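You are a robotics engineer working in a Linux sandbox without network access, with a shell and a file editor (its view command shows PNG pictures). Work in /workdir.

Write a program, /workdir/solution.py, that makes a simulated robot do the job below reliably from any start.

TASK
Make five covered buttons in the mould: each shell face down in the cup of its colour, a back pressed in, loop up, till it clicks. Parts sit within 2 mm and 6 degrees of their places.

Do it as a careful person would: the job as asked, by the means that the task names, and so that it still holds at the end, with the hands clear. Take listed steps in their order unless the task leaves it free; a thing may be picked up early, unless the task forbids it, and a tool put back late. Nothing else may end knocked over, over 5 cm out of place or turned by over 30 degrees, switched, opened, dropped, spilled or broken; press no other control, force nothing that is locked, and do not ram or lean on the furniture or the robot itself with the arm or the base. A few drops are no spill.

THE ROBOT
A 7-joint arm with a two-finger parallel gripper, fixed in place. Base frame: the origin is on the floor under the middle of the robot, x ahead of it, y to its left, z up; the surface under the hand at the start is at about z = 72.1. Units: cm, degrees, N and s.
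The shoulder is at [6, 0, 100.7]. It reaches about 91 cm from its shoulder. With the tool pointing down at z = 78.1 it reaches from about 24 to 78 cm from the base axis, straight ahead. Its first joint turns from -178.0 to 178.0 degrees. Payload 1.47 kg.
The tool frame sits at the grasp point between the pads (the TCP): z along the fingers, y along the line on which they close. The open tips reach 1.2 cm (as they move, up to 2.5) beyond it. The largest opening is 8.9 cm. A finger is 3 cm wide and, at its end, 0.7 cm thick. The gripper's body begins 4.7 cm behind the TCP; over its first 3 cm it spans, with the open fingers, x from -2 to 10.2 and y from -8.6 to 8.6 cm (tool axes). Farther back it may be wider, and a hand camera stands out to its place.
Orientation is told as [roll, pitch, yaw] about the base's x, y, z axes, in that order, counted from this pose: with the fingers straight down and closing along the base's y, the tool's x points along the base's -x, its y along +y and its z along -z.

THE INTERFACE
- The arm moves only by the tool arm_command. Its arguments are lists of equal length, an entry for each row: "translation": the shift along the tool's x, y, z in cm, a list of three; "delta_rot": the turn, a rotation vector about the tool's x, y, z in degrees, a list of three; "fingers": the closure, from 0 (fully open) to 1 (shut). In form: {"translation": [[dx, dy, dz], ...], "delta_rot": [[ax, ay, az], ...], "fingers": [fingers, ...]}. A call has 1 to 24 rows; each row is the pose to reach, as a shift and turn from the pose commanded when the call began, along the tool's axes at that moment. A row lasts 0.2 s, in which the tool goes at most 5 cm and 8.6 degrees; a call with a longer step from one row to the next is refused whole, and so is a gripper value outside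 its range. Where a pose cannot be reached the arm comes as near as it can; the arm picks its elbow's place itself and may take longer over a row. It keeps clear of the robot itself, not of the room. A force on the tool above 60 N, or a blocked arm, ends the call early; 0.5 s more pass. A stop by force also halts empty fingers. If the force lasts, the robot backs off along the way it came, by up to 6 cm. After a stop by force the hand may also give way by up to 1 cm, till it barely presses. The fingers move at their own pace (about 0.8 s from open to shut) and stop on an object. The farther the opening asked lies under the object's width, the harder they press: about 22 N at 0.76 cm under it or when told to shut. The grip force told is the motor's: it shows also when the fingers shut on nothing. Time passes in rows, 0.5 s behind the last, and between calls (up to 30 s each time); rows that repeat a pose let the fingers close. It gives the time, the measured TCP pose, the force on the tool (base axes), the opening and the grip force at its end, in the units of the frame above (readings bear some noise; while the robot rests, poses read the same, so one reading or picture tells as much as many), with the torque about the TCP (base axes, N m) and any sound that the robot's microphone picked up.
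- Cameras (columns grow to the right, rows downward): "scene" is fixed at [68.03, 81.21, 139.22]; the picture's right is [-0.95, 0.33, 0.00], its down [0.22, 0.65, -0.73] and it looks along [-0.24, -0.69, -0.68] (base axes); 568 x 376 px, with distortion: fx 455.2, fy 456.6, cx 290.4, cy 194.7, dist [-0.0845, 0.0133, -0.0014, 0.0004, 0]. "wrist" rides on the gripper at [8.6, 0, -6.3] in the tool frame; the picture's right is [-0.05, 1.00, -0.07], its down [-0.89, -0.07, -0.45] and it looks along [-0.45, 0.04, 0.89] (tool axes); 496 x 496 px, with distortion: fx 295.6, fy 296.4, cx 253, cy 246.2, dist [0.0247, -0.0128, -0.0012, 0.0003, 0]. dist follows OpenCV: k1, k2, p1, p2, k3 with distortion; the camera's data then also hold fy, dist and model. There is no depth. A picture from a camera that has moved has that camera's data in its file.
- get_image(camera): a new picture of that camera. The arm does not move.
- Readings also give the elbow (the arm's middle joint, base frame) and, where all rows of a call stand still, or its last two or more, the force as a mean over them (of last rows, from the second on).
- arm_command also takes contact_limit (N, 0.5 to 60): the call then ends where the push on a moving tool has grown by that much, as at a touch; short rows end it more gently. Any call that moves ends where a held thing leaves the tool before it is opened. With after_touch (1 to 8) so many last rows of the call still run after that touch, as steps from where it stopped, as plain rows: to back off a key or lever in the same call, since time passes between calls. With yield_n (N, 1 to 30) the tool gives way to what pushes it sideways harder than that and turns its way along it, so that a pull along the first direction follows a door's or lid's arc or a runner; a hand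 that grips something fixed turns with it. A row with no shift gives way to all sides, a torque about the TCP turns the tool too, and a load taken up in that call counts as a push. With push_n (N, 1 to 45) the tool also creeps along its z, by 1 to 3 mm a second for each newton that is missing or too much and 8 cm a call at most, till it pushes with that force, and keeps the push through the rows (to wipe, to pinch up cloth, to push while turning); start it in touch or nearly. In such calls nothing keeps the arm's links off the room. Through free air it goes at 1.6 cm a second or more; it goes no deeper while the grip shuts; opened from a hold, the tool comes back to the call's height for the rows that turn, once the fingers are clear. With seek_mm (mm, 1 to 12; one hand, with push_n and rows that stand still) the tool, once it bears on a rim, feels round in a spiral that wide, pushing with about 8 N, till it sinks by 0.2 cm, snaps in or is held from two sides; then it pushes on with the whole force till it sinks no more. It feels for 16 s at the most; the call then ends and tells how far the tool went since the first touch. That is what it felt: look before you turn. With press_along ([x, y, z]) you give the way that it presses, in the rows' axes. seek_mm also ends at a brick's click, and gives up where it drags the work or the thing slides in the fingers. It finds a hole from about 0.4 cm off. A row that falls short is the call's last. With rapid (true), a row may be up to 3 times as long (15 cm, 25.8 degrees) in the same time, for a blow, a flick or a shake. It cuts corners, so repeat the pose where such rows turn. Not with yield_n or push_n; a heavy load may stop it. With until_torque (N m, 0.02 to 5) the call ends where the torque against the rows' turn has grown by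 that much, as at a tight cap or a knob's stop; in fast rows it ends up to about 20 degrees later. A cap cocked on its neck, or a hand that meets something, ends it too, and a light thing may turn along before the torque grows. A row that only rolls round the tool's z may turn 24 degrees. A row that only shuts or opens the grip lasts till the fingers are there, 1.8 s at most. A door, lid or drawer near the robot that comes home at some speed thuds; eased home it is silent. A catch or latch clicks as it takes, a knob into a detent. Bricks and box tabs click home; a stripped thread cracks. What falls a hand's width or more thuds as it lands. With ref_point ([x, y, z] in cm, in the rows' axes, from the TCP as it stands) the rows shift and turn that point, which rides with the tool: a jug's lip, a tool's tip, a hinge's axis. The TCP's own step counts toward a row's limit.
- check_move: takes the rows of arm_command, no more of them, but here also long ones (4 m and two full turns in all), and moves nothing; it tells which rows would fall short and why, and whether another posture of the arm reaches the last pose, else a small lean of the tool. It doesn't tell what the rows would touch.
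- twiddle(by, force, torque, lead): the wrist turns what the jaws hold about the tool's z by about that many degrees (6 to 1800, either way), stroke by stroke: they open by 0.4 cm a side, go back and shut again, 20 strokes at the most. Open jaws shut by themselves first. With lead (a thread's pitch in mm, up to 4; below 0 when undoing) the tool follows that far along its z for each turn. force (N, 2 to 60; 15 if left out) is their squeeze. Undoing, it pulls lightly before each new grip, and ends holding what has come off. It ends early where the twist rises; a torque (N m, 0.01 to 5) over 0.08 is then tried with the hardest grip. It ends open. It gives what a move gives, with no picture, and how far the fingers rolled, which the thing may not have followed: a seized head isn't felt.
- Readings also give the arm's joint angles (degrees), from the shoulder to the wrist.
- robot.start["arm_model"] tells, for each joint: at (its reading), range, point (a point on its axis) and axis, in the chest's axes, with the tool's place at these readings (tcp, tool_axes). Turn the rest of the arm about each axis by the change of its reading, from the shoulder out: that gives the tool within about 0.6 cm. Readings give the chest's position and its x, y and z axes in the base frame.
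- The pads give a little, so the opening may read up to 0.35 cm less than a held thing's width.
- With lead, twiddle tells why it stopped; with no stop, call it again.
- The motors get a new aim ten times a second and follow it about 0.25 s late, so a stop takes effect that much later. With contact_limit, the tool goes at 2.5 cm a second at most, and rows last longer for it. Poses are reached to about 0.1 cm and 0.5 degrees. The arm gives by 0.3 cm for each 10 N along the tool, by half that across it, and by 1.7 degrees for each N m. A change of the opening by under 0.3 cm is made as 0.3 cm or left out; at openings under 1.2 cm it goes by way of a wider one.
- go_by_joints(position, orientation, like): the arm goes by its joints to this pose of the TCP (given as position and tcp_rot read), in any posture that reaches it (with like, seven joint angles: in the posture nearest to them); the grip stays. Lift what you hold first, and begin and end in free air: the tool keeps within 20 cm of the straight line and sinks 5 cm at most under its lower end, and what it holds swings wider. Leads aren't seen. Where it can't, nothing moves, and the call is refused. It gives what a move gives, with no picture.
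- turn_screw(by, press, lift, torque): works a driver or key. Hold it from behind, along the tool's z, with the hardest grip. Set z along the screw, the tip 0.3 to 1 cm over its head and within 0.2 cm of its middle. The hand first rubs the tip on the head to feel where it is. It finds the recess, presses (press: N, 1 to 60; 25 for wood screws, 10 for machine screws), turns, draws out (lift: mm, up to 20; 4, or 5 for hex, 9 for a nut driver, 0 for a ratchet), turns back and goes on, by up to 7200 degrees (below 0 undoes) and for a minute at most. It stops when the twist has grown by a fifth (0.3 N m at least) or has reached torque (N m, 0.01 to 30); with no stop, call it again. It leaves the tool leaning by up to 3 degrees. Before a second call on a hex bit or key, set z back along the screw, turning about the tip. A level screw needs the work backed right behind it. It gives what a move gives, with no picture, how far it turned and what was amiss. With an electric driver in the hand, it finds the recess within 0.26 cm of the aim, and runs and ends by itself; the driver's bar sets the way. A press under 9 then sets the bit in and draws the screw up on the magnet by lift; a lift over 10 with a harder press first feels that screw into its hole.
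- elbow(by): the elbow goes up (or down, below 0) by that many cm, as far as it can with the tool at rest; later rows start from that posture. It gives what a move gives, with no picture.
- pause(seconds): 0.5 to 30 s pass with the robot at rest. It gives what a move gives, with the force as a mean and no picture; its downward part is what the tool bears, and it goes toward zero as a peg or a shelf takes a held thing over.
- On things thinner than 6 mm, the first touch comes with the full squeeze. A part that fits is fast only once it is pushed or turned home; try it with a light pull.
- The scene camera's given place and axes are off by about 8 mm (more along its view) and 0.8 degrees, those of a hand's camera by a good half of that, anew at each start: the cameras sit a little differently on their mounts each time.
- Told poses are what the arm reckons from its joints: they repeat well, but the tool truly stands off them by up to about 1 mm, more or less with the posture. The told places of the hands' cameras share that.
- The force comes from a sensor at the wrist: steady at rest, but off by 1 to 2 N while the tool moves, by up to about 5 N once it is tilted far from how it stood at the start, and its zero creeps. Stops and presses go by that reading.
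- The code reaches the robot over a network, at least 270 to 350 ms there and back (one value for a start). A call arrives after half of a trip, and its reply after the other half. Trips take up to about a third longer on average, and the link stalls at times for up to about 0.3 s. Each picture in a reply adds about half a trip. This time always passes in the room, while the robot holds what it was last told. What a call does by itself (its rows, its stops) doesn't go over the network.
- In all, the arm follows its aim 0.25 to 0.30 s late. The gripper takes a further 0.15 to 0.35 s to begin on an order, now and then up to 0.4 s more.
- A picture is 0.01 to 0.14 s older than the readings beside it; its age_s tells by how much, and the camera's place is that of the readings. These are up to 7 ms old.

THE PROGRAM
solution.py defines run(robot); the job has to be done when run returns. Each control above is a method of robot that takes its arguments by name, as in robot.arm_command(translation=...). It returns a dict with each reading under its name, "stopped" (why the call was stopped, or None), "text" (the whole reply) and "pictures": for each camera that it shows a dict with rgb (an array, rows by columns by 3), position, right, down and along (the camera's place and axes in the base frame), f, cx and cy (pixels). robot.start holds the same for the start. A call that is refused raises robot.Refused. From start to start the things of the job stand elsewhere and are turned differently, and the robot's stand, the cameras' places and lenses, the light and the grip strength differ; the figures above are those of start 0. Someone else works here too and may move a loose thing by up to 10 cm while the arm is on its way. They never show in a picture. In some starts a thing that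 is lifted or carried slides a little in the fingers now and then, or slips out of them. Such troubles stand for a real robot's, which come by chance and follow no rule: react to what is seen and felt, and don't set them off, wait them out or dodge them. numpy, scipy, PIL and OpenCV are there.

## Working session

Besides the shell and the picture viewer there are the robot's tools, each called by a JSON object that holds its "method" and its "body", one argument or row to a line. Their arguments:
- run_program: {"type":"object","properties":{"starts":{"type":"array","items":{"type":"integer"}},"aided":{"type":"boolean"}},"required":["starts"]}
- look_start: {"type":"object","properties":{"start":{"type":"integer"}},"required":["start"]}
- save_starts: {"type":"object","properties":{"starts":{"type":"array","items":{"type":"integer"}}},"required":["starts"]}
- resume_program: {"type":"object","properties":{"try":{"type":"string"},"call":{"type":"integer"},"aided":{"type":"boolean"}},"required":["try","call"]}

Start 0 reads:
time_s: 0.0
position: [44.73, 11.82, 100.85]
tcp_rot: [-0.1, 0.1, 0.0]
wrist_force: [0.0, 0.0, 0.0]
moment: [0.0, 0.0, 0.0]
gripper_width: 8.87
grasp_force: 0.0
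joint angles: [96.4, -39.4, -62.5, 122.2, -34.8, 80.7, -133.1]
elbow: [12.49, -16.09, 124.89]
chest position: [-0.01, -0.02, 100.72]
chest axes: [[1.0, 0.0004, 0.0], [-0.0004, 1.0, 0.0], [0.0, 0.0, 1.0]]
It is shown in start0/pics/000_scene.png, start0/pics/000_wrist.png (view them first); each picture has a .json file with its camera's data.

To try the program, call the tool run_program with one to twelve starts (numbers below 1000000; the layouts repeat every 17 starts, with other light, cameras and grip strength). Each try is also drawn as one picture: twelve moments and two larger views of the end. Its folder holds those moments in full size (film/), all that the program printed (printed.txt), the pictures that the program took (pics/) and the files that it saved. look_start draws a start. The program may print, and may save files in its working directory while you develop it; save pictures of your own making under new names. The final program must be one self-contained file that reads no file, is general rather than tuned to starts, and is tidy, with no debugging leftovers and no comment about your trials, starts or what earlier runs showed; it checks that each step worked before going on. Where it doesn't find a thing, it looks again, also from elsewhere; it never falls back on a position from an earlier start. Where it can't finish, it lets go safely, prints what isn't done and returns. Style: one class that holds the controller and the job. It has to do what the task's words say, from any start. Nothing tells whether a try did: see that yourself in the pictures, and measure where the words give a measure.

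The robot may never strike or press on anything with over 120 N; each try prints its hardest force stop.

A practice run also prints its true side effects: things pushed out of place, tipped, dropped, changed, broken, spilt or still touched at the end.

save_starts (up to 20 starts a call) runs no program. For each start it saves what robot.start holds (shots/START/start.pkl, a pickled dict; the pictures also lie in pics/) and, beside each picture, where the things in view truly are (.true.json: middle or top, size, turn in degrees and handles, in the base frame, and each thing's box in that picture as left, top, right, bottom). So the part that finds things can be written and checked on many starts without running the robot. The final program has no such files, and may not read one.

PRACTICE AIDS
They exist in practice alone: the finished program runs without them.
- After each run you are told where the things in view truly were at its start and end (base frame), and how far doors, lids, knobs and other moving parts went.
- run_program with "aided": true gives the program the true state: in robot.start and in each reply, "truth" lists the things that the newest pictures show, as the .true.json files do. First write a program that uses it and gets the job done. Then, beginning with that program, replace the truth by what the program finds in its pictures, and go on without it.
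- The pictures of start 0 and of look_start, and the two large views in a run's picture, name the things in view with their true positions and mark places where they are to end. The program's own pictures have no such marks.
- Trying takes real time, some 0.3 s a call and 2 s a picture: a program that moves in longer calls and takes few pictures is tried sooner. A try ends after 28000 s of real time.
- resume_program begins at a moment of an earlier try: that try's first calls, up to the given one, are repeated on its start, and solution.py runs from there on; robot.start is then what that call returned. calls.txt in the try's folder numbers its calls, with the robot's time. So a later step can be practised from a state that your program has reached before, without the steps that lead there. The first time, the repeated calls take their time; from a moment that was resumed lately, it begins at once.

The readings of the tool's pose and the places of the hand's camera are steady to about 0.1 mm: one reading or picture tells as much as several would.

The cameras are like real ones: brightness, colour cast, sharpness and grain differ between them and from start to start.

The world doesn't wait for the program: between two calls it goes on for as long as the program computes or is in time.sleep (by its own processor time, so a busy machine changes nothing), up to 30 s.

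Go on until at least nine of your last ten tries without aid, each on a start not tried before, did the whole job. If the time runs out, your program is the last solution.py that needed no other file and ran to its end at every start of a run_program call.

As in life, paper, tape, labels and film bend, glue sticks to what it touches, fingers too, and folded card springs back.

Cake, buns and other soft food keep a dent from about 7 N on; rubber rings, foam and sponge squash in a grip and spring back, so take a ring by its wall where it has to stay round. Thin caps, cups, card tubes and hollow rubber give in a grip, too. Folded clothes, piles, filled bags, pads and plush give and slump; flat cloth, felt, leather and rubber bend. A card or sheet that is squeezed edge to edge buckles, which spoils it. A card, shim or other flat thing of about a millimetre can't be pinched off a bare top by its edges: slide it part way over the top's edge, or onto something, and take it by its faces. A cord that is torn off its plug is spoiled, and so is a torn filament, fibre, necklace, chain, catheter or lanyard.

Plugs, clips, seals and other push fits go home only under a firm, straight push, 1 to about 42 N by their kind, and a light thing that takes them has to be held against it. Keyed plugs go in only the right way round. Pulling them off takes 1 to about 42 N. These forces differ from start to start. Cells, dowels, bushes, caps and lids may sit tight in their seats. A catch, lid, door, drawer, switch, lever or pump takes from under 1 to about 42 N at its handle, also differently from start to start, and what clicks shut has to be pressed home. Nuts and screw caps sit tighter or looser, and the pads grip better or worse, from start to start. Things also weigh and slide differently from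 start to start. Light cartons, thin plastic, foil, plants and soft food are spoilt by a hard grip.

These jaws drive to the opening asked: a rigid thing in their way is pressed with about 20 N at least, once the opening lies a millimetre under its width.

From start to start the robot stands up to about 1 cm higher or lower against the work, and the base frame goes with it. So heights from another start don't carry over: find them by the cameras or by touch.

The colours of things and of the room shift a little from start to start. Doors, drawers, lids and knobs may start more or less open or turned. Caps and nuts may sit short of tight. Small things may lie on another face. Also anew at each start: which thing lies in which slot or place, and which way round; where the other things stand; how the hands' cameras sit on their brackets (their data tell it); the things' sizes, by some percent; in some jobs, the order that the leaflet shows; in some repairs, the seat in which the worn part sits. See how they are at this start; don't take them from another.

```bash
cd /workdir && ls -laR . | head -50 && cat start0/pics/*.json
```

```text
.:
total 16
drwxr-xr-x  4 agent agent 4096 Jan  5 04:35 .
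drwxr-xr-x 22 root  root  4096 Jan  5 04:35 ..
drwxr-xr-x  2 agent agent 4096 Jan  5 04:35 pics
drwxr-xr-x  3 agent agent 4096 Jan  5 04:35 start0

./pics:
total 8
drwxr-xr-x 2 agent agent 4096 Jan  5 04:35 .
drwxr-xr-x 4 agent agent 4096 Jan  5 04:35 ..

./start0:
total 12
drwxr-xr-x 3 agent agent 4096 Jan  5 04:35 .
drwxr-xr-x 4 agent agent 4096 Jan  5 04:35 ..
drwxr-xr-x 2 agent agent 4096 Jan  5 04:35 pics

./start0/pics:
total 624
drwxr-xr-x 2 agent agent   4096 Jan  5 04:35 .
drwxr-xr-x 3 agent agent   4096 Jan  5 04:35 ..
-rw-r--r-- 1 agent agent    273 Jan  1  1970 000_scene.json
-rw-r--r-- 1 agent agent 297036 Jan  1  1970 000_scene.png
-rw-r--r-- 1 agent agent    275 Jan  1  1970 000_wrist.json
-rw-r--r-- 1 agent agent 321894 Jan  1  1970 000_wrist.png
{"position": [68.03, 81.21, 139.22], "right": [-0.9457, 0.325, 0.0], "down": [0.2221, 0.6462, -0.7301], "along": [-0.2373, -0.6905, -0.6833], "f": 455.2, "cx": 290.4, "cy": 194.7, "fy": 456.6, "dist": [-0.0845, 0.0133, -0.0014, 0.0004, 0], "model": "radial", "age_s": 0.08}{"position": [36.12, 11.84, 107.13], "right": [0.0464, 0.9965, 0.0683], "down": [0.8932, -0.0719, 0.4439], "along": [0.4473, 0.0403, -0.8935], "f": 295.6, "cx": 253.0, "cy": 246.2, "fy": 296.4, "dist": [0.0247, -0.0128, -0.0012, 0.0003, 0], "model": "radial", "age_s": 0.024}
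```

View /workdir/start0/pics/000_scene.png

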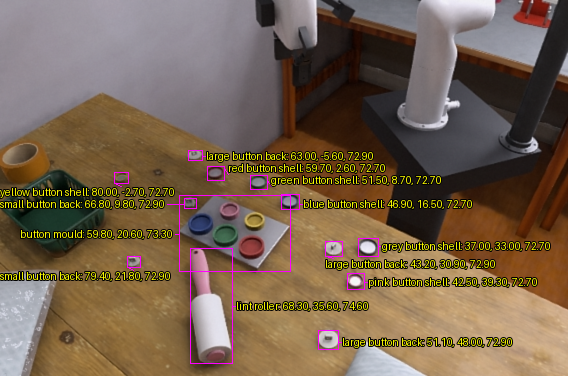

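View /workdir/start0/pics/000_wrist.png

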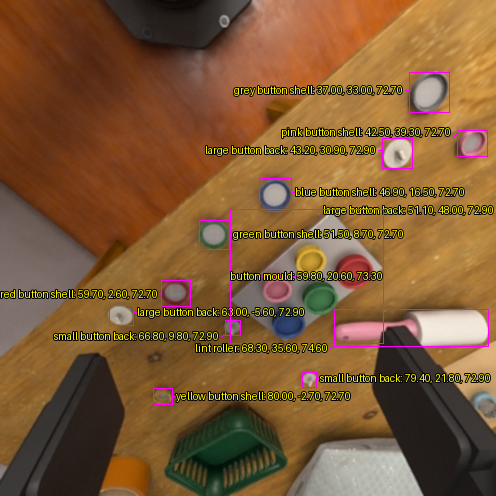

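{"method": "save_starts", "body": {
  "starts": [0,1,2,3,4,5,6,7,8,9,10,11,12,13,14,15,16]
}}

```text
shots/0: start.pkl, pics/000_scene.true.json, pics/000_wrist.true.json
shots/1: start.pkl, pics/000_scene.true.json, pics/000_wrist.true.json
shots/2: start.pkl, pics/000_scene.true.json, pics/000_wrist.true.json
shots/3: start.pkl, pics/000_scene.true.json, pics/000_wrist.true.json
shots/4: start.pkl, pics/000_scene.true.json, pics/000_wrist.true.json
shots/5: start.pkl, pics/000_scene.true.json, pics/000_wrist.true.json
shots/6: start.pkl, pics/000_scene.true.json, pics/000_wrist.true.json
shots/7: start.pkl, pics/000_scene.true.json, pics/000_wrist.true.json
shots/8: start.pkl, pics/000_scene.true.json, pics/000_wrist.true.json
shots/9: start.pkl, pics/000_scene.true.json, pics/000_wrist.true.json
shots/10: start.pkl, pics/000_scene.true.json, pics/000_wrist.true.json
shots/11: start.pkl, pics/000_scene.true.json, pics/000_wrist.true.json
shots/12: start.pkl, pics/000_scene.true.json, pics/000_wrist.true.json
shots/13: start.pkl, pics/000_scene.true.json, pics/000_wrist.true.json
shots/14: start.pkl, pics/000_scene.true.json, pics/000_wrist.true.json
shots/15: start.pkl, pics/000_scene.true.json, pics/000_wrist.true.json
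shots/16: start.pkl, pics/000_scene.true.json, pics/000_wrist.true.json
```

```bash
cd /workdir && ls -R shots | head -30; nproc; free -g; python3 -c "import cv2, scipy, numpy, sys; print(cv2.__version__, scipy.__version__, numpy.__version__, sys.version)"; pip list 2>/dev/null
```

```text
shots:
0
1
10
11
12
13
14
15
16
2
3
4
5
6
7
8
9

shots/0:
pics
start.pkl

shots/0/pics:
000_scene.json
000_scene.png
000_scene.true.json
000_wrist.json
000_wrist.png
000_wrist.true.json
2
               total        used        free      shared  buff/cache   available
Mem:               3           0           3           0           0           3
Swap:              0           0           0
4.12.0 1.16.1 2.3.5 3.13.15 (main, Aug  5 2026, 12:25:43) [GCC 15.3.0]
```

```bash
cd /workdir && cat shots/0/pics/000_scene.true.json; echo; cat shots/0/pics/000_wrist.true.json; echo; python3 -c "
import pickle
d=pickle.load(open('shots/0/start.pkl','rb'))
for k,v in d.items():
    if k=='pictures':
        for c,p in v.items():
            print(c,{kk:(vv if kk!='rgb' else vv.shape) for kk,vv in p.items()})
    else: print(k,repr(v))
"
```

```text
{"time_s": 0.0, "things": [{"name": "red button shell", "centre": [59.7, 2.6, 72.7], "size": [3.7, 3.7, 1.1], "yaw": -14.0, "tilt": 0, "foot_top_z": [72.1, 73.2], "box": [207, 166, 224, 180]}, {"name": "green button shell", "centre": [51.5, 8.7, 72.7], "size": [3.7, 3.7, 1.1], "yaw": -134.0, "tilt": 0, "foot_top_z": [72.1, 73.2], "box": [250, 175, 267, 189]}, {"name": "blue button shell", "centre": [46.9, 16.5, 72.7], "size": [3.7, 3.7, 1.1], "yaw": 132.0, "tilt": 0, "foot_top_z": [72.1, 73.2], "box": [281, 194, 299, 209]}, {"name": "yellow button shell", "centre": [80.0, -2.7, 72.7], "size": [2.9, 2.9, 1.1], "yaw": -27.0, "tilt": 0, "foot_top_z":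 [72.1, 73.2], "box": [114, 172, 128, 183]}, {"name": "pink button shell", "centre": [42.5, 39.3, 72.7], "size": [2.9, 2.9, 1.1], "yaw": 126.0, "tilt": 0, "foot_top_z": [72.1, 73.2], "box": [347, 273, 364, 289]}, {"name": "large button back", "centre": [51.1, 48.0, 72.9], "size": [3.2, 3.2, 1.6], "yaw": -22.0, "tilt": 0, "foot_top_z": [72.1, 73.7], "box": [318, 330, 338, 349]}, {"name": "large button back", "centre": [43.2, 30.9, 72.9], "size": [3.2, 3.2, 1.6], "yaw": 33.0, "tilt": 0, "foot_top_z": [72.1, 73.7], "box": [325, 241, 342, 256]}, {"name": "large button back", "centre": [63.0, -5.6, 72.9], "size": [3.2, 3.2, 1.6], "yaw": 10.0, "tilt": 0, "foot_top_z": [72.1, 73.7], "box": [188, 150, 202, 160]}, {"name": "small button back", "centre": [66.8, 9.8, 72.9], "size": [2.3, 2.3, 1.6], "yaw": 168.0, "tilt": 0, "foot_top_z": [72.1, 73.7], "box": [184, 198, 196, 208]}, {"name": "small button back", "centre": [79.4, 21.8, 72.9], "size": [2.3, 2.3, 1.6], "yaw": 168.0, "tilt": 0, "foot_top_z": [72.1, 73.7], "box": [127, 256, 140, 267]}, {"name": "button mould", "centre": [59.8, 20.6, 73.3], "size": [18.2, 11.8, 2.5], "yaw": -48.0, "tilt": 0, "foot_top_z": [72.1, 74.6], "box": [179, 195, 290, 271]}, {"name": "grey button shell", "centre": [37.0, 33.0, 72.7], "size": [3.7, 3.7, 1.1], "yaw": 117.0, "tilt": 0, "foot_top_z": [72.1, 73.2], "box": [358, 238, 378, 256]}, {"name": "lint roller", "centre": [68.3, 35.6, 74.6], "size": [20.9, 4.9, 4.9], "yaw": 87.0, "tilt": 0, "foot_top_z": [72.1, 77.1], "handles": [[68.0, 30.1, 74.6]], "box": [190, 248, 232, 363]}]}
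{"time_s": 0.0, "things": [{"name": "red button shell", "centre": [59.7, 2.6, 72.7], "size": [3.7, 3.7, 1.1], "yaw": -14.0, "tilt": 0, "foot_top_z": [72.1, 73.2], "box": [161, 280, 190, 306]}, {"name": "green button shell", "centre": [51.5, 8.7, 72.7], "size": [3.7, 3.7, 1.1], "yaw": -134.0, "tilt": 0, "foot_top_z": [72.1, 73.2], "box": [199, 220, 229, 249]}, {"name": "blue button shell", "centre": [46.9, 16.5, 72.7], "size": [3.7, 3.7, 1.1], "yaw": 132.0, "tilt": 0, "foot_top_z": [72.1, 73.2], "box": [259, 178, 291, 211]}, {"name": "yellow button shell", "centre": [80.0, -2.7, 72.7], "size": [2.9, 2.9, 1.1], "yaw": -27.0, "tilt": 0, "foot_top_z": [72.1, 73.2], "box": [153, 388, 172, 404]}, {"name": "pink button shell", "centre": [42.5, 39.3, 72.7], "size": [2.9, 2.9, 1.1], "yaw": 126.0, "tilt": 0, "foot_top_z": [72.1, 73.2], "box": [457, 130, 487, 156]}, {"name": "large button back", "centre": [51.1, 48.0, 72.9], "size": [3.2, 3.2, 1.6], "yaw": -22.0, "tilt": 0, "foot_top_z": [72.1, 73.7], "box": [501, 200, 510, 220]}, {"name": "large button back", "centre": [43.2, 30.9, 72.9], "size": [3.2, 3.2, 1.6], "yaw": 33.0, "tilt": 0, "foot_top_z": [72.1, 73.7], "box": [382, 138, 412, 168]}, {"name": "large button back", "centre": [63.0, -5.6, 72.9], "size": [3.2, 3.2, 1.6], "yaw": 10.0, "tilt": 0, "foot_top_z": [72.1, 73.7], "box": [109, 305, 133, 325]}, {"name": "small button back", "centre": [66.8, 9.8, 72.9], "size": [2.3, 2.3, 1.6], "yaw": 168.0, "tilt": 0, "foot_top_z": [72.1, 73.7], "box": [225, 320, 240, 335]}, {"name": "small button back", "centre": [79.4, 21.8, 72.9], "size": [2.3, 2.3, 1.6], "yaw": 168.0, "tilt": 0, "foot_top_z": [72.1, 73.7], "box": [302, 372, 316, 387]}, {"name": "button mould", "centre": [59.8, 20.6, 73.3], "size": [18.2, 11.8, 2.5], "yaw": -48.0,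 "tilt": 0, "foot_top_z": [72.1, 74.6], "box": [230, 209, 383, 343]}, {"name": "grey button shell", "centre": [37.0, 33.0, 72.7], "size": [3.7, 3.7, 1.1], "yaw": 117.0, "tilt": 0, "foot_top_z": [72.1, 73.2], "box": [409, 72, 449, 112]}, {"name": "lint roller", "centre": [68.3, 35.6, 74.6], "size": [20.9, 4.9, 4.9], "yaw": 87.0, "tilt": 0, "foot_top_z": [72.1, 77.1], "handles": [[68.0, 30.1, 74.6]], "box": [334, 309, 488, 346]}]}
stopped None
text 'time_s: 0.0\nposition: [44.73, 11.82, 100.85]\ntcp_rot: [-0.1, 0.1, 0.0]\nwrist_force: [0.0, 0.0, 0.0]\nmoment: [0.0, 0.0, 0.0]\ngripper_width: 8.87\ngrasp_force: 0.0\njoint angles: [96.4, -39.4, -62.5, 122.2, -34.8, 80.7, -133.1]\nelbow: [12.49, -16.09, 124.89]\nchest position: [-0.01, -0.02, 100.72]\nchest axes: [[1.0, 0.0004, 0.0], [-0.0004, 1.0, 0.0], [0.0, 0.0, 1.0]]'
time_s 0.0
position [44.73, 11.82, 100.85]
tcp_rot [-0.1, 0.1, 0.0]
wrist_force [0.0, 0.0, 0.0]
moment [0.0, 0.0, 0.0]
gripper_width 8.87
grasp_force 0.0
joint angles [96.4, -39.4, -62.5, 122.2, -34.8, 80.7, -133.1]
elbow [12.49, -16.09, 124.89]
chest position [-0.01, -0.02, 100.72]
chest axes [[1.0, 0.0004, 0.0], [-0.0004, 1.0, 0.0], [0.0, 0.0, 1.0]]
scene {'position': array([ 68.03,  81.21, 139.22]), 'right': array([-0.9457,  0.325 ,  0.    ]), 'down': array([ 0.2221,  0.6462, -0.7301]), 'along': array([-0.2373, -0.6905, -0.6833]), 'f': 455.2, 'cx': 290.4, 'cy': 194.7, 'fy': 456.6, 'dist': array([-0.0845,  0.0133, -0.0014,  0.0004,  0.    ]), 'model': 'radial', 'age_s': 0.08, 'rgb': (376, 568, 3)}
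wrist {'position': array([ 36.12,  11.84, 107.13]), 'right': array([0.0464, 0.9965, 0.0683]), 'down': array([ 0.8932, -0.0719,  0.4439]), 'along': array([ 0.4473,  0.0403, -0.8935]), 'f': 295.6, 'cx': 253.0, 'cy': 246.2, 'fy': 296.4, 'dist': array([ 0.0247, -0.0128, -0.0012,  0.0003,  0.    ]), 'model': 'radial', 'age_s': 0.024, 'rgb': (496, 496, 3)}
arm_model {'at': [96.4, -39.35, -62.54, 122.18, -34.8, 80.66, -133.14], 'range': [[-175.0, 175.0], [-116.0, 118.0], [-175.0, 175.0], [-3.0, 181.0], [-175.0, 175.0], [-95.0, 178.0], [-175.0, 175.0]], 'point': [[6.0, 0.0, 0.0], [6.0, 0.0, 0.0], [8.07, -18.46, 22.66], [12.49, -16.08, 24.19], [39.55, 6.29, 24.85], [39.55, 6.29, 24.85], [44.74, 11.81, 15.13]], 'axis': [[0.0, 0.0, 1.0], [-0.9938, -0.1115, 0.0], [0.0707, -0.6301, 0.7733], [-0.5348, 0.6304, 0.5626], [0.6751, 0.7193, -0.1643], [-0.7292, 0.6843, -0.0004], [-0.0011, -0.0017, -1.0]], 'slides': [False, False, False, False, False, False, False], 'tcp': [44.72, 11.79, 0.15], 'tool_axes': [[-1.0, 0.0007, 0.0011], [0.0007, 1.0, -0.0017], [-0.0011, -0.0017, -1.0]]}
```

```bash
cd /workdir && mkdir -p mine && python3 -c "
import pickle,cv2,numpy as np,json
S=[];W=[]
for i in range(17):
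    d=pickle.load(open(f'shots/{i}/start.pkl','rb'))
    S.append(d['pictures']['scene']['rgb']);W.append(d['pictures']['wrist']['rgb'])
    t={}
    for c in ('scene','wrist'):
        for x in json.load(open(f'shots/{i}/pics/000_{c}.true.json'))['things']:
            t[(x['name'],tuple(x['centre']))]=x
    print('---',i,d['position'],d['tcp_rot'],d['joint angles'],S[-1].shape,W[-1].shape,d['pictures']['scene']['position'],d['pictures']['wrist']['position'],d['pictures']['wrist']['along'],d['pictures']['wrist']['f'])
    for x in t.values(): print('   ',x['name'],x['centre'],x['size'],x['yaw'],x['tilt'],x['foot_top_z'], 'r=%.0f'%np.hypot(*x['centre'][:2]))
"
```

```text
--- 0 [44.73, 11.82, 100.85] [-0.1, 0.1, 0.0] [96.4, -39.4, -62.5, 122.2, -34.8, 80.7, -133.1] (376, 568, 3) (496, 496, 3) [ 68.03  81.21 139.22] [ 36.12  11.84 107.13] [ 0.4473  0.0403 -0.8935] 295.6
    red button shell [59.7, 2.6, 72.7] [3.7, 3.7, 1.1] -14.0 0 [72.1, 73.2] r=60
    green button shell [51.5, 8.7, 72.7] [3.7, 3.7, 1.1] -134.0 0 [72.1, 73.2] r=52
    blue button shell [46.9, 16.5, 72.7] [3.7, 3.7, 1.1] 132.0 0 [72.1, 73.2] r=50
    yellow button shell [80.0, -2.7, 72.7] [2.9, 2.9, 1.1] -27.0 0 [72.1, 73.2] r=80
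    pink button shell [42.5, 39.3, 72.7] [2.9, 2.9, 1.1] 126.0 0 [72.1, 73.2] r=58
    large button back [51.1, 48.0, 72.9] [3.2, 3.2, 1.6] -22.0 0 [72.1, 73.7] r=70
    large button back [43.2, 30.9, 72.9] [3.2, 3.2, 1.6] 33.0 0 [72.1, 73.7] r=53
    large button back [63.0, -5.6, 72.9] [3.2, 3.2, 1.6] 10.0 0 [72.1, 73.7] r=63
    small button back [66.8, 9.8, 72.9] [2.3, 2.3, 1.6] 168.0 0 [72.1, 73.7] r=68
    small button back [79.4, 21.8, 72.9] [2.3, 2.3, 1.6] 168.0 0 [72.1, 73.7] r=82
    button mould [59.8, 20.6, 73.3] [18.2, 11.8, 2.5] -48.0 0 [72.1, 74.6] r=63
    grey button shell [37.0, 33.0, 72.7] [3.7, 3.7, 1.1] 117.0 0 [72.1, 73.2] r=50
    lint roller [68.3, 35.6, 74.6] [20.9, 4.9, 4.9] 87.0 0 [72.1, 77.1] r=77
--- 1 [46.28, 3.62, 95.97] [0.0, 0.0, 0.0] [83.7, -37.3, -66.8, 128.5, -35.8, 72.0, -145.5] (376, 568, 3) (496, 496, 3) [-25.76  54.61 130.64] [ 37.38   3.4  101.99] [ 0.5644  0.0359 -0.8247] 256.8
    red button shell [47.6, 10.7, 72.6] [3.8, 3.8, 1.1] 171.0 0 [72.0, 73.1] r=49
    green button shell [56.5, 1.2, 72.6] [3.8, 3.8, 1.1] 81.0 0 [72.0, 73.1] r=57
    blue button shell [45.4, 59.3, 72.6] [3.8, 3.8, 1.1] -119.0 0 [72.0, 73.1] r=75
    yellow button shell [41.3, 18.1, 72.6] [2.9, 2.9, 1.1] 121.0 0 [72.0, 73.1] r=45
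    pink button shell [39.6, 59.7, 72.6] [2.9, 2.9, 1.1] -16.0 0 [72.0, 73.1] r=72
    large button back [67.7, 8.4, 72.8] [3.3, 3.3, 1.7] -155.0 0 [72.0, 73.7] r=68
    large button back [36.7, 35.9, 72.8] [3.3, 3.3, 1.7] 70.0 0 [72.0, 73.7] r=51
    large button back [52.0, 5.9, 72.8] [3.3, 3.3, 1.7] 21.0 0 [72.0, 73.7] r=52
    small button back [69.1, 26.6, 72.8] [2.4, 2.4, 1.7] 84.0 0 [72.0, 73.7] r=74
    small button back [44.7, 41.5, 72.8] [2.4, 2.4, 1.7] -137.0 0 [72.0, 73.7] r=61
    button mould [50.9, 28.9, 73.3] [18.7, 12.2, 2.5] -46.0 0 [72.0, 74.5] r=59
    small green basket [82.6, 5.1, 74.8] [17.5, 13.9, 5.5] 121.0 0 [72.0, 77.5] r=83
--- 2 [34.65, 15.61, 103.38] [0.1, -0.2, -0.2] [58.2, -33.3, -23.1, 133.6, -12.8, 77.7, -138.5] (376, 568, 3) (496, 496, 3) [126.5   70.24 159.85] [ 26.17  16.05 109.6 ] [ 0.5203 -0.0403 -0.8531] 261.2
    red button shell [30.4, 62.1, 72.9] [3.6, 3.6, 1.0] -172.0 0 [72.4, 73.5] r=69
    green button shell [33.3, 39.5, 72.9] [3.6, 3.6, 1.0] -120.0 0 [72.4, 73.5] r=52
    blue button shell [42.9, 34.0, 72.9] [3.6, 3.6, 1.0] 101.0 0 [72.4, 73.5] r=55
    yellow button shell [10.8, 54.7, 72.9] [2.8, 2.8, 1.0] -172.0 0 [72.4, 73.5] r=56
    pink button shell [24.8, 63.5, 72.9] [2.8, 2.8, 1.0] 115.0 0 [72.4, 73.5] r=68
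    large button back [63.3, 31.9, 73.2] [3.1, 3.1, 1.6] 66.0 0 [72.4, 74.0] r=71
    large button back [65.7, 50.9, 73.2] [3.1, 3.1, 1.6] 147.0 0 [72.4, 74.0] r=83
    large button back [36.1, 76.1, 73.2] [3.1, 3.1, 1.6] -72.0 0 [72.4, 74.0] r=84
    small button back [59.8, 46.5, 73.2] [2.3, 2.3, 1.6] -62.0 0 [72.4, 74.0] r=76
    small button back [26.6, 43.2, 73.2] [2.3, 2.3, 1.6] -64.0 0 [72.4, 74.0] r=51
    button mould [44.1, 47.5, 73.6] [17.6, 11.4, 2.4] -27.0 0 [72.4, 74.8] r=65
--- 3 [31.48, 40.06, 104.93] [-0.1, 0.1, -0.2] [56.9, -0.9, 0.7, 104.3, 0.1, 76.6, -122.3] (376, 568, 3) (496, 496, 3) [112.82  49.46 141.33] [ 22.8   39.64 111.51] [ 0.4483 -0.0136 -0.8938] 286.5
    red button shell [24.7, 44.9, 72.6] [3.6, 3.6, 1.0] 37.0 0 [72.1, 73.1] r=51
    green button shell [58.7, 36.6, 72.6] [3.6, 3.6, 1.0] -178.0 0 [72.1, 73.1] r=69
    blue button shell [77.5, 27.9, 72.6] [3.6, 3.6, 1.0] 177.0 0 [72.1, 73.1] r=82
    yellow button shell [46.8, 67.5, 72.6] [2.8, 2.8, 1.0] -34.0 0 [72.1, 73.1] r=82
    pink button shell [34.3, 33.3, 72.6] [2.8, 2.8, 1.0] 105.0 0 [72.1, 73.1] r=48
    large button back [72.5, 25.6, 72.8] [3.1, 3.1, 1.6] 135.0 0 [72.1, 73.6] r=77
    large button back [58.1, 27.4, 72.8] [3.1, 3.1, 1.6] 31.0 0 [72.1, 73.6] r=64
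    large button back [61.1, 43.1, 72.8] [3.1, 3.1, 1.6] -59.0 0 [72.1, 73.6] r=75
    small button back [41.4, 30.9, 72.8] [2.3, 2.3, 1.6] 157.0 0 [72.1, 73.6] r=52
    small button back [31.8, 54.1, 72.8] [2.3, 2.3, 1.6] -12.0 0 [72.1, 73.6] r=63
    lint roller [45.0, 59.8, 82.4] [20.7, 4.9, 4.9] 157.0 90 [72.1, 92.8] r=75
    button mould [46.5, 45.3, 73.2] [17.6, 11.4, 2.4] -3.0 0 [72.1, 74.4] r=65
    grey button shell [21.2, 50.8, 72.6] [3.6, 3.6, 1.0] 133.0 0 [72.1, 73.1] r=55
--- 4 [33.95, 35.06, 101.14] [0.0, 0.0, 0.0] [49.6, -5.5, 1.7, 115.7, 0.2, 69.8, -128.7] (376, 568, 3) (496, 496, 3) [ 44.04 -34.65 152.38] [ 25.51  35.05 107.22] [ 0.4953  0.0201 -0.8685] 241.8
    red button shell [62.6, 15.1, 71.5] [3.6, 3.6, 1.0] -77.0 0 [71.0, 72.1] r=64
    green button shell [39.8, 42.5, 71.5] [3.6, 3.6, 1.0] 171.0 0 [71.0, 72.1] r=58
    blue button shell [32.0, 31.3, 71.5] [3.6, 3.6, 1.0] -27.0 0 [71.0, 72.1] r=45
    yellow button shell [75.2, 7.5, 71.5] [2.7, 2.7, 1.0] 128.0 0 [71.0, 72.1] r=76
    pink button shell [33.5, 54.4, 71.5] [2.7, 2.7, 1.0] -11.0 0 [71.0, 72.1] r=64
    large button back [41.7, 21.2, 71.8] [3.1, 3.1, 1.5] 46.0 0 [71.0, 72.6] r=47
    large button back [32.8, 46.4, 71.8] [3.1, 3.1, 1.5] -138.0 0 [71.0, 72.6] r=57
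    large button back [67.4, 30.7, 71.8] [3.1, 3.1, 1.5] -146.0 0 [71.0, 72.6] r=74
    small button back [49.2, 12.5, 71.8] [2.2, 2.2, 1.5] 149.0 0 [71.0, 72.6] r=51
    small button back [31.0, 36.9, 71.8] [2.2, 2.2, 1.5] 114.0 0 [71.0, 72.6] r=48
    grey button shell [25.2, 38.3, 71.5] [3.6, 3.6, 1.0] 154.0 0 [71.0, 72.1] r=46
    button mould [49.6, 31.9, 72.2] [17.3, 11.2, 2.3] -23.0 0 [71.0, 73.4] r=59
    lint roller [56.6, 49.1, 73.8] [23.2, 5.5, 5.5] 143.0 0 [71.0, 76.5] r=75
--- 5 [41.54, 20.34, 101.63] [0.0, 0.0, 0.0] [61.5, -15.1, -28.4, 122.5, -7.6, 71.0, -143.7] (376, 568, 3) (496, 496, 3) [ 28.66  84.42 140.95] [ 32.74  20.29 108.  ] [ 0.5143 -0.0548 -0.8559] 225.3
    red button shell [37.1, 30.2, 73.5] [3.8, 3.8, 1.1] -143.0 0 [72.9, 74.0] r=48
    green button shell [43.4, 45.1, 73.5] [3.8, 3.8, 1.1] -4.0 0 [72.9, 74.0] r=63
    blue button shell [37.8, 50.0, 73.5] [3.8, 3.8, 1.1] 40.0 0 [72.9, 74.0] r=63
    yellow button shell [64.7, 11.3, 73.5] [2.9, 2.9, 1.1] -36.0 0 [72.9, 74.0] r=66
    pink button shell [33.1, 20.8, 73.5] [2.9, 2.9, 1.1] 114.0 0 [72.9, 74.0] r=39
    large button back [72.1, -4.1, 73.8] [3.3, 3.3, 1.6] 179.0 0 [72.9, 74.6] r=72
    large button back [28.1, 44.3, 73.8] [3.3, 3.3, 1.6] 68.0 0 [72.9, 74.6] r=52
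    large button back [54.8, 4.9, 73.8] [3.3, 3.3, 1.6] 3.0 0 [72.9, 74.6] r=55
    small button back [51.5, -0.3, 73.8] [2.4, 2.4, 1.6] -123.0 0 [72.9, 74.6] r=52
    small button back [73.1, 1.6, 73.8] [2.4, 2.4, 1.6] -46.0 0 [72.9, 74.6] r=73
    button mould [52.8, 22.0, 74.2] [18.4, 11.9, 2.5] -102.0 0 [72.9, 75.4] r=57
    grey button shell [29.0, 32.5, 73.5] [3.8, 3.8, 1.1] 98.0 0 [72.9, 74.0] r=44
    lint roller [60.5, 38.6, 75.5] [21.8, 5.2, 5.2] 151.0 0 [72.9, 78.1] r=72
--- 6 [23.75, 45.1, 99.31] [0.0, 0.0, 0.0] [65.3, 1.9, 3.3, 110.3, -0.1, 67.7, -111.3] (376, 568, 3) (496, 496, 3) [ 49.99  90.42 144.83] [ 15.17  45.3  105.42] [ 0.5345 -0.0686 -0.8424] 264.3
    red button shell [21.9, 47.0, 73.3] [3.8, 3.8, 1.1] 127.0 0 [72.8, 73.9] r=52
    green button shell [40.8, 12.4, 73.3] [3.8, 3.8, 1.1] -112.0 0 [72.8, 73.9] r=43
    blue button shell [30.3, 57.0, 73.3] [3.8, 3.8, 1.1] 148.0 0 [72.8, 73.9] r=65
    yellow button shell [50.4, 29.8, 73.3] [2.9, 2.9, 1.1] 133.0 0 [72.8, 73.9] r=59
    pink button shell [26.6, 25.1, 73.3] [2.9, 2.9, 1.1] -10.0 0 [72.8, 73.9] r=37
    large button back [21.5, 40.1, 73.6] [3.3, 3.3, 1.6] 156.0 0 [72.8, 74.4] r=46
    large button back [43.6, 7.8, 73.6] [3.3, 3.3, 1.6] -135.0 0 [72.8, 74.4] r=44
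    large button back [19.6, 54.1, 73.6] [3.3, 3.3, 1.6] -5.0 0 [72.8, 74.4] r=58
    small button back [48.1, 18.6, 73.6] [2.4, 2.4, 1.6] -84.0 0 [72.8, 74.4] r=52
    small button back [39.8, 60.0, 73.6] [2.4, 2.4, 1.6] -19.0 0 [72.8, 74.4] r=72
    grey button shell [13.7, 44.4, 73.3] [3.8, 3.8, 1.1] 161.0 0 [72.8, 73.9] r=46
    button mould [36.2, 35.2, 74.0] [18.4, 11.9, 2.5] -73.0 0 [72.8, 75.2] r=50
    lint roller [46.1, 47.3, 75.2] [20.2, 4.8, 4.8] 145.0 0 [72.8, 77.6] r=66
--- 7 [0.22, 39.96, 103.61] [0.0, 0.0, 0.1] [98.0, -14.5, 0.2, 120.7, 0.0, 73.9, -81.9] (376, 568, 3) (496, 496, 3) [ 33.3   94.12 156.82] [ -9.14  39.82 110.16] [ 0.5692 -0.0027 -0.8223] 299.6
    red button shell [20.1, 50.6, 72.5] [4.1, 4.1, 1.2] 58.0 0 [71.9, 73.1] r=54
    green button shell [57.8, 52.1, 72.5] [4.1, 4.1, 1.2] 82.0 0 [71.9, 73.1] r=78
    blue button shell [51.4, 38.6, 72.5] [4.1, 4.1, 1.2] 47.0 0 [71.9, 73.1] r=64
    yellow button shell [47.1, 31.6, 72.5] [3.1, 3.1, 1.2] -139.0 0 [71.9, 73.1] r=57
    pink button shell [27.9, 77.9, 72.5] [3.1, 3.1, 1.2] -67.0 0 [71.9, 73.1] r=83
    large button back [60.0, 25.3, 72.8] [3.5, 3.5, 1.8] -154.0 0 [71.9, 73.7] r=65
    large button back [24.5, 44.4, 72.8] [3.5, 3.5, 1.8] 61.0 0 [71.9, 73.7] r=51
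    large button back [18.1, 70.6, 72.8] [3.5, 3.5, 1.8] 55.0 0 [71.9, 73.7] r=73
    small button back [41.8, 36.5, 72.8] [2.5, 2.5, 1.8] -12.0 0 [71.9, 73.7] r=55
    small button back [57.8, 29.9, 72.8] [2.5, 2.5, 1.8] 41.0 0 [71.9, 73.7] r=65
    grey button shell [15.1, 57.2, 72.5] [4.1, 4.1, 1.2] -167.0 0 [71.9, 73.1] r=59
--- 8 [24.17, 42.38, 101.52] [0.0, 0.0, 0.0] [66.1, -3.1, 0.7, 112.5, 0.0, 70.7, -113.2] (376, 568, 3) (496, 496, 3) [ 97.26   1.42 150.4 ] [ 15.64  42.45 107.52] [ 0.533   0.0646 -0.8437] 270.6
    red button shell [46.4, 8.5, 71.7] [3.5, 3.5, 1.0] 131.0 0 [71.2, 72.2] r=47
    green button shell [59.4, 13.9, 71.7] [3.5, 3.5, 1.0] -12.0 0 [71.2, 72.2] r=61
    blue button shell [37.6, 41.0, 71.7] [3.5, 3.5, 1.0] 128.0 0 [71.2, 72.2] r=56
    yellow button shell [28.7, 26.2, 71.7] [2.7, 2.7, 1.0] 126.0 0 [71.2, 72.2] r=39
    pink button shell [36.4, 21.8, 71.7] [2.7, 2.7, 1.0] 118.0 0 [71.2, 72.2] r=42
    large button back [60.7, -8.3, 72.0] [3.0, 3.0, 1.5] 103.0 0 [71.2, 72.8] r=61
    large button back [38.3, 54.9, 72.0] [3.0, 3.0, 1.5] -46.0 0 [71.2, 72.8] r=67
    large button back [29.4, 49.2, 72.0] [3.0, 3.0, 1.5] -139.0 0 [71.2, 72.8] r=57
    small button back [55.9, 17.1, 72.0] [2.2, 2.2, 1.5] 111.0 0 [71.2, 72.8] r=58
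    small button back [71.2, 4.1, 72.0] [2.2, 2.2, 1.5] 139.0 0 [71.2, 72.8] r=71
    grey button shell [22.6, 35.2, 71.7] [3.5, 3.5, 1.0] 116.0 0 [71.2, 72.2] r=42
    lint roller [50.0, 45.8, 73.6] [20.1, 4.8, 4.8] 159.0 0 [71.2, 76.0] r=68
    button mould [47.1, 26.3, 72.4] [17.2, 11.2, 2.3] -61.0 0 [71.2, 73.5] r=54
--- 9 [21.6, 39.17, 104.66] [0.0, 0.0, 0.0] [67.7, -11.1, 0.6, 115.7, 0.1, 75.4, -111.8] (376, 568, 3) (496, 496, 3) [ 79.45  87.62 136.39] [ 12.65  38.64 111.  ] [ 0.5671 -0.0616 -0.8214] 253.9
    red button shell [39.8, 50.0, 71.5] [3.7, 3.7, 1.1] -143.0 0 [71.0, 72.1] r=64
    green button shell [56.5, 19.9, 71.5] [3.7, 3.7, 1.1] -52.0 0 [71.0, 72.1] r=60
    blue button shell [67.1, 7.2, 71.5] [3.7, 3.7, 1.1] 137.0 0 [71.0, 72.1] r=67
    yellow button shell [37.2, 32.2, 71.5] [2.8, 2.8, 1.1] -128.0 0 [71.0, 72.1] r=49
    pink button shell [33.2, 64.5, 71.5] [2.8, 2.8, 1.1] -45.0 0 [71.0, 72.1] r=73
    large button back [23.5, 52.9, 71.8] [3.2, 3.2, 1.6] -114.0 0 [71.0, 72.6] r=58
    large button back [43.5, 23.5, 71.8] [3.2, 3.2, 1.6] 92.0 0 [71.0, 72.6] r=49
    large button back [62.6, 18.8, 71.8] [3.2, 3.2, 1.6] -124.0 0 [71.0, 72.6] r=65
    small button back [42.2, 60.3, 71.8] [2.3, 2.3, 1.6] -4.0 0 [71.0, 72.6] r=74
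    small button back [65.4, 28.7, 71.8] [2.3, 2.3, 1.6] 144.0 0 [71.0, 72.6] r=71
    grey button shell [29.3, 49.3, 71.5] [3.7, 3.7, 1.1] 100.0 0 [71.0, 72.1] r=57
    button mould [49.5, 38.0, 72.2] [18.2, 11.8, 2.5] -65.0 0 [71.0, 73.5] r=62
--- 10 [49.41, 20.26, 96.44] [0.0, 0.0, 0.1] [11.0, 2.1, 14.2, 115.1, -0.6, 63.0, -154.6] (376, 568, 3) (496, 496, 3) [-19.86  46.73 149.1 ] [ 40.73  19.78 102.7 ] [ 0.5476 -0.0518 -0.8352] 274.7
    red button shell [65.3, 21.9, 71.8] [3.7, 3.7, 1.1] 179.0 0 [71.3, 72.4] r=69
    green button shell [26.9, 49.4, 71.8] [3.7, 3.7, 1.1] 167.0 0 [71.3, 72.4] r=56
    blue button shell [28.8, 29.3, 71.8] [3.7, 3.7, 1.1] 167.0 0 [71.3, 72.4] r=41
    yellow button shell [13.2, 45.2, 71.8] [2.9, 2.9, 1.1] 4.0 0 [71.3, 72.4] r=47
    pink button shell [71.1, 31.9, 71.8] [2.9, 2.9, 1.1] -121.0 0 [71.3, 72.4] r=78
    large button back [59.3, 24.3, 72.1] [3.2, 3.2, 1.6] -68.0 0 [71.3, 72.9] r=64
    large button back [38.2, 45.6, 72.1] [3.2, 3.2, 1.6] 123.0 0 [71.3, 72.9] r=59
    large button back [45.7, 13.9, 72.1] [3.2, 3.2, 1.6] -30.0 0 [71.3, 72.9] r=48
    small button back [63.1, 29.7, 72.1] [2.3, 2.3, 1.6] 72.0 0 [71.3, 72.9] r=70
    small button back [62.7, 10.8, 72.1] [2.3, 2.3, 1.6] -98.0 0 [71.3, 72.9] r=64
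    button mould [46.2, 30.0, 72.5] [18.3, 11.8, 2.5] -26.0 0 [71.3, 73.8] r=55
    lint roller [52.0, 44.8, 73.7] [20.1, 4.8, 4.8] 117.0 0 [71.3, 76.1] r=69
    grey button shell [23.9, 36.3, 71.8] [3.7, 3.7, 1.1] 166.0 0 [71.3, 72.4] r=43
    small green basket [80.6, 17.6, 74.3] [18.8, 14.8, 5.9] 143.0 0 [71.3, 77.2] r=82
--- 11 [46.1, -4.54, 97.95] [0.1, 0.1, 0.3] [-93.2, -50.2, 66.3, 124.9, 45.1, 83.7, 135.6] (376, 568, 3) (496, 496, 3) [ 71.35  85.5  140.76] [ 37.13  -4.93 104.17] [ 0.5293 -0.026  -0.848 ] 235.8
    red button shell [34.2, 55.7, 72.1] [3.6, 3.6, 1.1] 118.0 0 [71.5, 72.6] r=65
    green button shell [42.5, 18.2, 72.1] [3.6, 3.6, 1.1] 0.0 0 [71.5, 72.6] r=46
    blue button shell [51.8, 48.5, 72.1] [3.6, 3.6, 1.1] 43.0 0 [71.5, 72.6] r=71
    yellow button shell [50.7, 5.5, 72.1] [2.8, 2.8, 1.1] -26.0 0 [71.5, 72.6] r=51
    pink button shell [48.2, 38.8, 72.1] [2.8, 2.8, 1.1] 58.0 0 [71.5, 72.6] r=62
    large button back [48.0, 18.6, 72.3] [3.1, 3.1, 1.6] 103.0 0 [71.5, 73.1] r=51
    large button back [59.5, 0.0, 72.3] [3.1, 3.1, 1.6] 10.0 0 [71.5, 73.1] r=60
    large button back [70.0, 0.4, 72.3] [3.1, 3.1, 1.6] -106.0 0 [71.5, 73.1] r=70
    small button back [62.5, 7.8, 72.3] [2.3, 2.3, 1.6] 78.0 0 [71.5, 73.1] r=63
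    small button back [65.9, 10.4, 72.3] [2.3, 2.3, 1.6] -116.0 0 [71.5, 73.1] r=67
    button mould [56.5, 23.7, 72.7] [17.7, 11.5, 2.4] -65.0 0 [71.5, 73.9] r=61
--- 12 [19.69, 46.34, 99.72] [0.0, 0.0, 0.0] [71.1, 1.5, 2.5, 110.2, -0.1, 68.3, -106.4] (376, 568, 3) (496, 496, 3) [ 52.57 -21.76 157.64] [ 10.58  46.9  106.2 ] [ 0.4913 -0.0435 -0.8699] 266.7
    red button shell [24.0, 45.9, 72.9] [3.5, 3.5, 1.0] 65.0 0 [72.4, 73.4] r=52
    green button shell [22.0, 38.4, 72.9] [3.5, 3.5, 1.0] 58.0 0 [72.4, 73.4] r=44
    blue button shell [33.4, 52.2, 72.9] [3.5, 3.5, 1.0] -95.0 0 [72.4, 73.4] r=62
    yellow button shell [22.5, 67.8, 72.9] [2.7, 2.7, 1.0] -51.0 0 [72.4, 73.4] r=71
    pink button shell [71.7, 18.7, 72.9] [2.7, 2.7, 1.0] -145.0 0 [72.4, 73.4] r=74
    large button back [49.3, 17.3, 73.1] [3.0, 3.0, 1.5] -30.0 0 [72.4, 73.9] r=52
    large button back [61.9, 29.1, 73.1] [3.0, 3.0, 1.5] -75.0 0 [72.4, 73.9] r=68
    large button back [58.3, 21.9, 73.1] [3.0, 3.0, 1.5] 123.0 0 [72.4, 73.9] r=62
    small button back [32.3, 33.6, 73.1] [2.2, 2.2, 1.5] 50.0 0 [72.4, 73.9] r=47
    small button back [57.7, 44.7, 73.1] [2.2, 2.2, 1.5] -14.0 0 [72.4, 73.9] r=73
    grey button shell [16.9, 44.7, 72.9] [3.5, 3.5, 1.0] -163.0 0 [72.4, 73.4] r=48
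    button mould [43.5, 40.3, 73.5] [17.1, 11.1, 2.3] -28.0 0 [72.4, 74.7] r=59
    lint roller [48.7, 57.6, 75.0] [22.4, 5.3, 5.3] -171.0 0 [72.4, 77.7] r=75
--- 13 [40.07, 14.39, 96.76] [0.1, 0.0, 0.1] [72.7, -27.6, -44.1, 135.4, -20.5, 66.5, -139.5] (376, 568, 3) (496, 496, 3) [ 90.55  73.46 137.19] [ 31.01  14.9  103.14] [ 0.5303 -0.0272 -0.8474] 284.6
    red button shell [61.8, 13.4, 71.7] [3.8, 3.8, 1.1] 145.0 0 [71.1, 72.2] r=63
    green button shell [48.9, 57.5, 71.7] [3.8, 3.8, 1.1] 60.0 0 [71.1, 72.2] r=75
    blue button shell [37.2, 51.4, 71.7] [3.8, 3.8, 1.1] -34.0 0 [71.1, 72.2] r=63
    yellow button shell [74.0, 21.0, 71.7] [2.9, 2.9, 1.1] -82.0 0 [71.1, 72.2] r=77
    pink button shell [63.8, 19.5, 71.7] [2.9, 2.9, 1.1] -159.0 0 [71.1, 72.2] r=67
    large button back [41.0, 39.2, 71.9] [3.3, 3.3, 1.7] 42.0 0 [71.1, 72.8] r=57
    large button back [44.5, 43.4, 71.9] [3.3, 3.3, 1.7] -78.0 0 [71.1, 72.8] r=62
    large button back [43.4, 19.9, 71.9] [3.3, 3.3, 1.7] -83.0 0 [71.1, 72.8] r=48
    small button back [54.6, 54.0, 71.9] [2.4, 2.4, 1.7] -113.0 0 [71.1, 72.8] r=77
    small button back [68.6, 12.0, 71.9] [2.4, 2.4, 1.7] 57.0 0 [71.1, 72.8] r=70
    button mould [50.8, 27.8, 72.4] [18.6, 12.0, 2.5] -47.0 0 [71.1, 73.6] r=58
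    grey button shell [29.0, 40.2, 71.7] [3.8, 3.8, 1.1] 85.0 0 [71.1, 72.2] r=50
    lint roller [62.7, 42.1, 73.5] [20.4, 4.8, 4.8] 145.0 0 [71.1, 76.0] r=76
--- 14 [40.58, 5.77, 105.69] [0.0, -0.1, 0.0] [82.3, -47.8, -49.0, 123.8, -34.1, 91.7, -136.6] (376, 568, 3) (496, 496, 3) [-19.98  76.1  131.52] [ 32.18   5.35 111.85] [ 0.4587 -0.0016 -0.8886] 255.2
    red button shell [50.0, 65.2, 73.0] [3.7, 3.7, 1.1] -119.0 0 [72.4, 73.5] r=82
    green button shell [30.8, 52.6, 73.0] [3.7, 3.7, 1.1] 109.0 0 [72.4, 73.5] r=61
    blue button shell [20.5, 54.9, 73.0] [3.7, 3.7, 1.1] -142.0 0 [72.4, 73.5] r=59
    yellow button shell [32.1, 67.7, 73.0] [2.8, 2.8, 1.1] -46.0 0 [72.4, 73.5] r=75
    pink button shell [43.4, 17.9, 73.0] [2.8, 2.8, 1.1] 80.0 0 [72.4, 73.5] r=47
    large button back [56.4, 40.0, 73.2] [3.2, 3.2, 1.6] -139.0 0 [72.4, 74.0] r=69
    large button back [49.9, 25.3, 73.2] [3.2, 3.2, 1.6] -116.0 0 [72.4, 74.0] r=56
    large button back [34.1, 29.4, 73.2] [3.2, 3.2, 1.6] -98.0 0 [72.4, 74.0] r=45
    small button back [27.5, 43.3, 73.2] [2.3, 2.3, 1.6] 50.0 0 [72.4, 74.0] r=51
    small button back [59.1, 8.6, 73.2] [2.3, 2.3, 1.6] 71.0 0 [72.4, 74.0] r=60
--- 15 [49.04, 21.18, 95.79] [0.0, 0.0, 0.0] [11.1, 2.5, 15.3, 115.6, -0.8, 61.9, -153.2] (376, 568, 3) (496, 496, 3) [ 52.16  71.23 152.21] [ 39.73  21.81 102.15] [ 0.5779 -0.0029 -0.8162] 271.0
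    red button shell [61.7, 21.5, 72.4] [3.9, 3.9, 1.1] -34.0 0 [71.8, 72.9] r=65
    green button shell [35.5, 34.1, 72.4] [3.9, 3.9, 1.1] -46.0 0 [71.8, 72.9] r=49
    blue button shell [38.1, 39.7, 72.4] [3.9, 3.9, 1.1] 163.0 0 [71.8, 72.9] r=55
    yellow button shell [66.5, 16.8, 72.4] [3.0, 3.0, 1.1] 152.0 0 [71.8, 72.9] r=69
    pink button shell [44.7, 15.7, 72.4] [3.0, 3.0, 1.1] -28.0 0 [71.8, 72.9] r=47
    large button back [64.2, 26.7, 72.7] [3.4, 3.4, 1.7] 73.0 0 [71.8, 73.5] r=70
    large button back [40.7, 20.4, 72.7] [3.4, 3.4, 1.7] -33.0 0 [71.8, 73.5] r=46
    large button back [33.9, 26.3, 72.7] [3.4, 3.4, 1.7] -42.0 0 [71.8, 73.5] r=43
    small button back [28.6, 51.8, 72.7] [2.5, 2.5, 1.7] -92.0 0 [71.8, 73.5] r=59
    small button back [35.9, 46.1, 72.7] [2.5, 2.5, 1.7] -177.0 0 [71.8, 73.5] r=58
    button mould [50.1, 30.9, 73.1] [19.2, 12.4, 2.6] -26.0 0 [71.8, 74.4] r=59
    lint roller [48.3, 45.8, 74.5] [22.4, 5.3, 5.3] 141.0 0 [71.8, 77.1] r=67
    grey button shell [24.9, 37.6, 72.4] [3.9, 3.9, 1.1] 87.0 0 [71.8, 72.9] r=45
    small green basket [86.7, 14.3, 74.8] [19.1, 15.1, 6.0] 92.0 0 [71.8, 77.8] r=88
--- 16 [46.42, 26.45, 98.05] [0.0, -0.1, 0.2] [25.9, 2.0, 7.5, 112.4, -0.4, 65.5, -146.7] (376, 568, 3) (496, 496, 3) [ 26.29  96.15 143.14] [ 37.9   26.67 104.08] [ 0.5555 -0.0075 -0.8315] 290.2
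    red button shell [31.4, 53.7, 73.3] [3.8, 3.8, 1.1] -126.0 0 [72.8, 73.9] r=62
    green button shell [62.8, 50.9, 73.3] [3.8, 3.8, 1.1] 163.0 0 [72.8, 73.9] r=81
    blue button shell [60.7, 34.5, 73.3] [3.8, 3.8, 1.1] -153.0 0 [72.8, 73.9] r=70
    yellow button shell [32.3, 39.9, 73.3] [2.9, 2.9, 1.1] 107.0 0 [72.8, 73.9] r=51
    pink button shell [45.3, 32.8, 73.3] [2.9, 2.9, 1.1] 27.0 0 [72.8, 73.9] r=56
    large button back [41.9, 27.8, 73.6] [3.3, 3.3, 1.7] 13.0 0 [72.8, 74.4] r=50
    large button back [51.7, 32.2, 73.6] [3.3, 3.3, 1.7] -12.0 0 [72.8, 74.4] r=61
    large button back [18.2, 56.7, 73.6] [3.3, 3.3, 1.7] 40.0 0 [72.8, 74.4] r=60
    small button back [62.0, 24.0, 73.6] [2.4, 2.4, 1.7] -66.0 0 [72.8, 74.4] r=66
    small button back [38.4, 57.3, 73.6] [2.4, 2.4, 1.7] -86.0 0 [72.8, 74.4] r=69
    button mould [45.5, 45.8, 74.0] [18.6, 12.1, 2.5] -36.0 0 [72.8, 75.3] r=65
    small green basket [79.6, 35.9, 76.0] [20.3, 16.0, 6.4] 100.0 0 [72.8, 79.2] r=87
    grey button shell [20.9, 51.2, 73.3] [3.8, 3.8, 1.1] 96.0 0 [72.8, 73.9] r=55
    lint roller [40.9, 66.0, 84.0] [22.5, 5.3, 5.3] 157.0 90 [72.8, 95.3] r=78
```

```bash
cd /workdir && python3 -c "
import pickle,cv2,numpy as np,json
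S=[];W=[]
for i in range(17):
    d=pickle.load(open(f'shots/{i}/start.pkl','rb'))
    s=d['pictures']['scene']['rgb'][:,:,::-1].copy();w=d['pictures']['wrist']['rgb'][:,:,::-1].copy()
    for im in (s,w): cv2.putText(im,str(i),(5,25),0,0.9,(0,255,255),2)
    S.append(s);W.append(w)
S.append(S[0]*0);W.append(W[0]*0)
for k in range(2):
    cv2.imwrite(f'mine/scenes{k}.png',np.vstack([np.hstack(S[k*9+r*3:k*9+r*3+3]) for r in range(3)]))
    cv2.imwrite(f'mine/wrists{k}.png',np.vstack([np.hstack(W[k*9+r*3:k*9+r*3+3]) for r in range(3)]))
"
```

```text
(no output)
```

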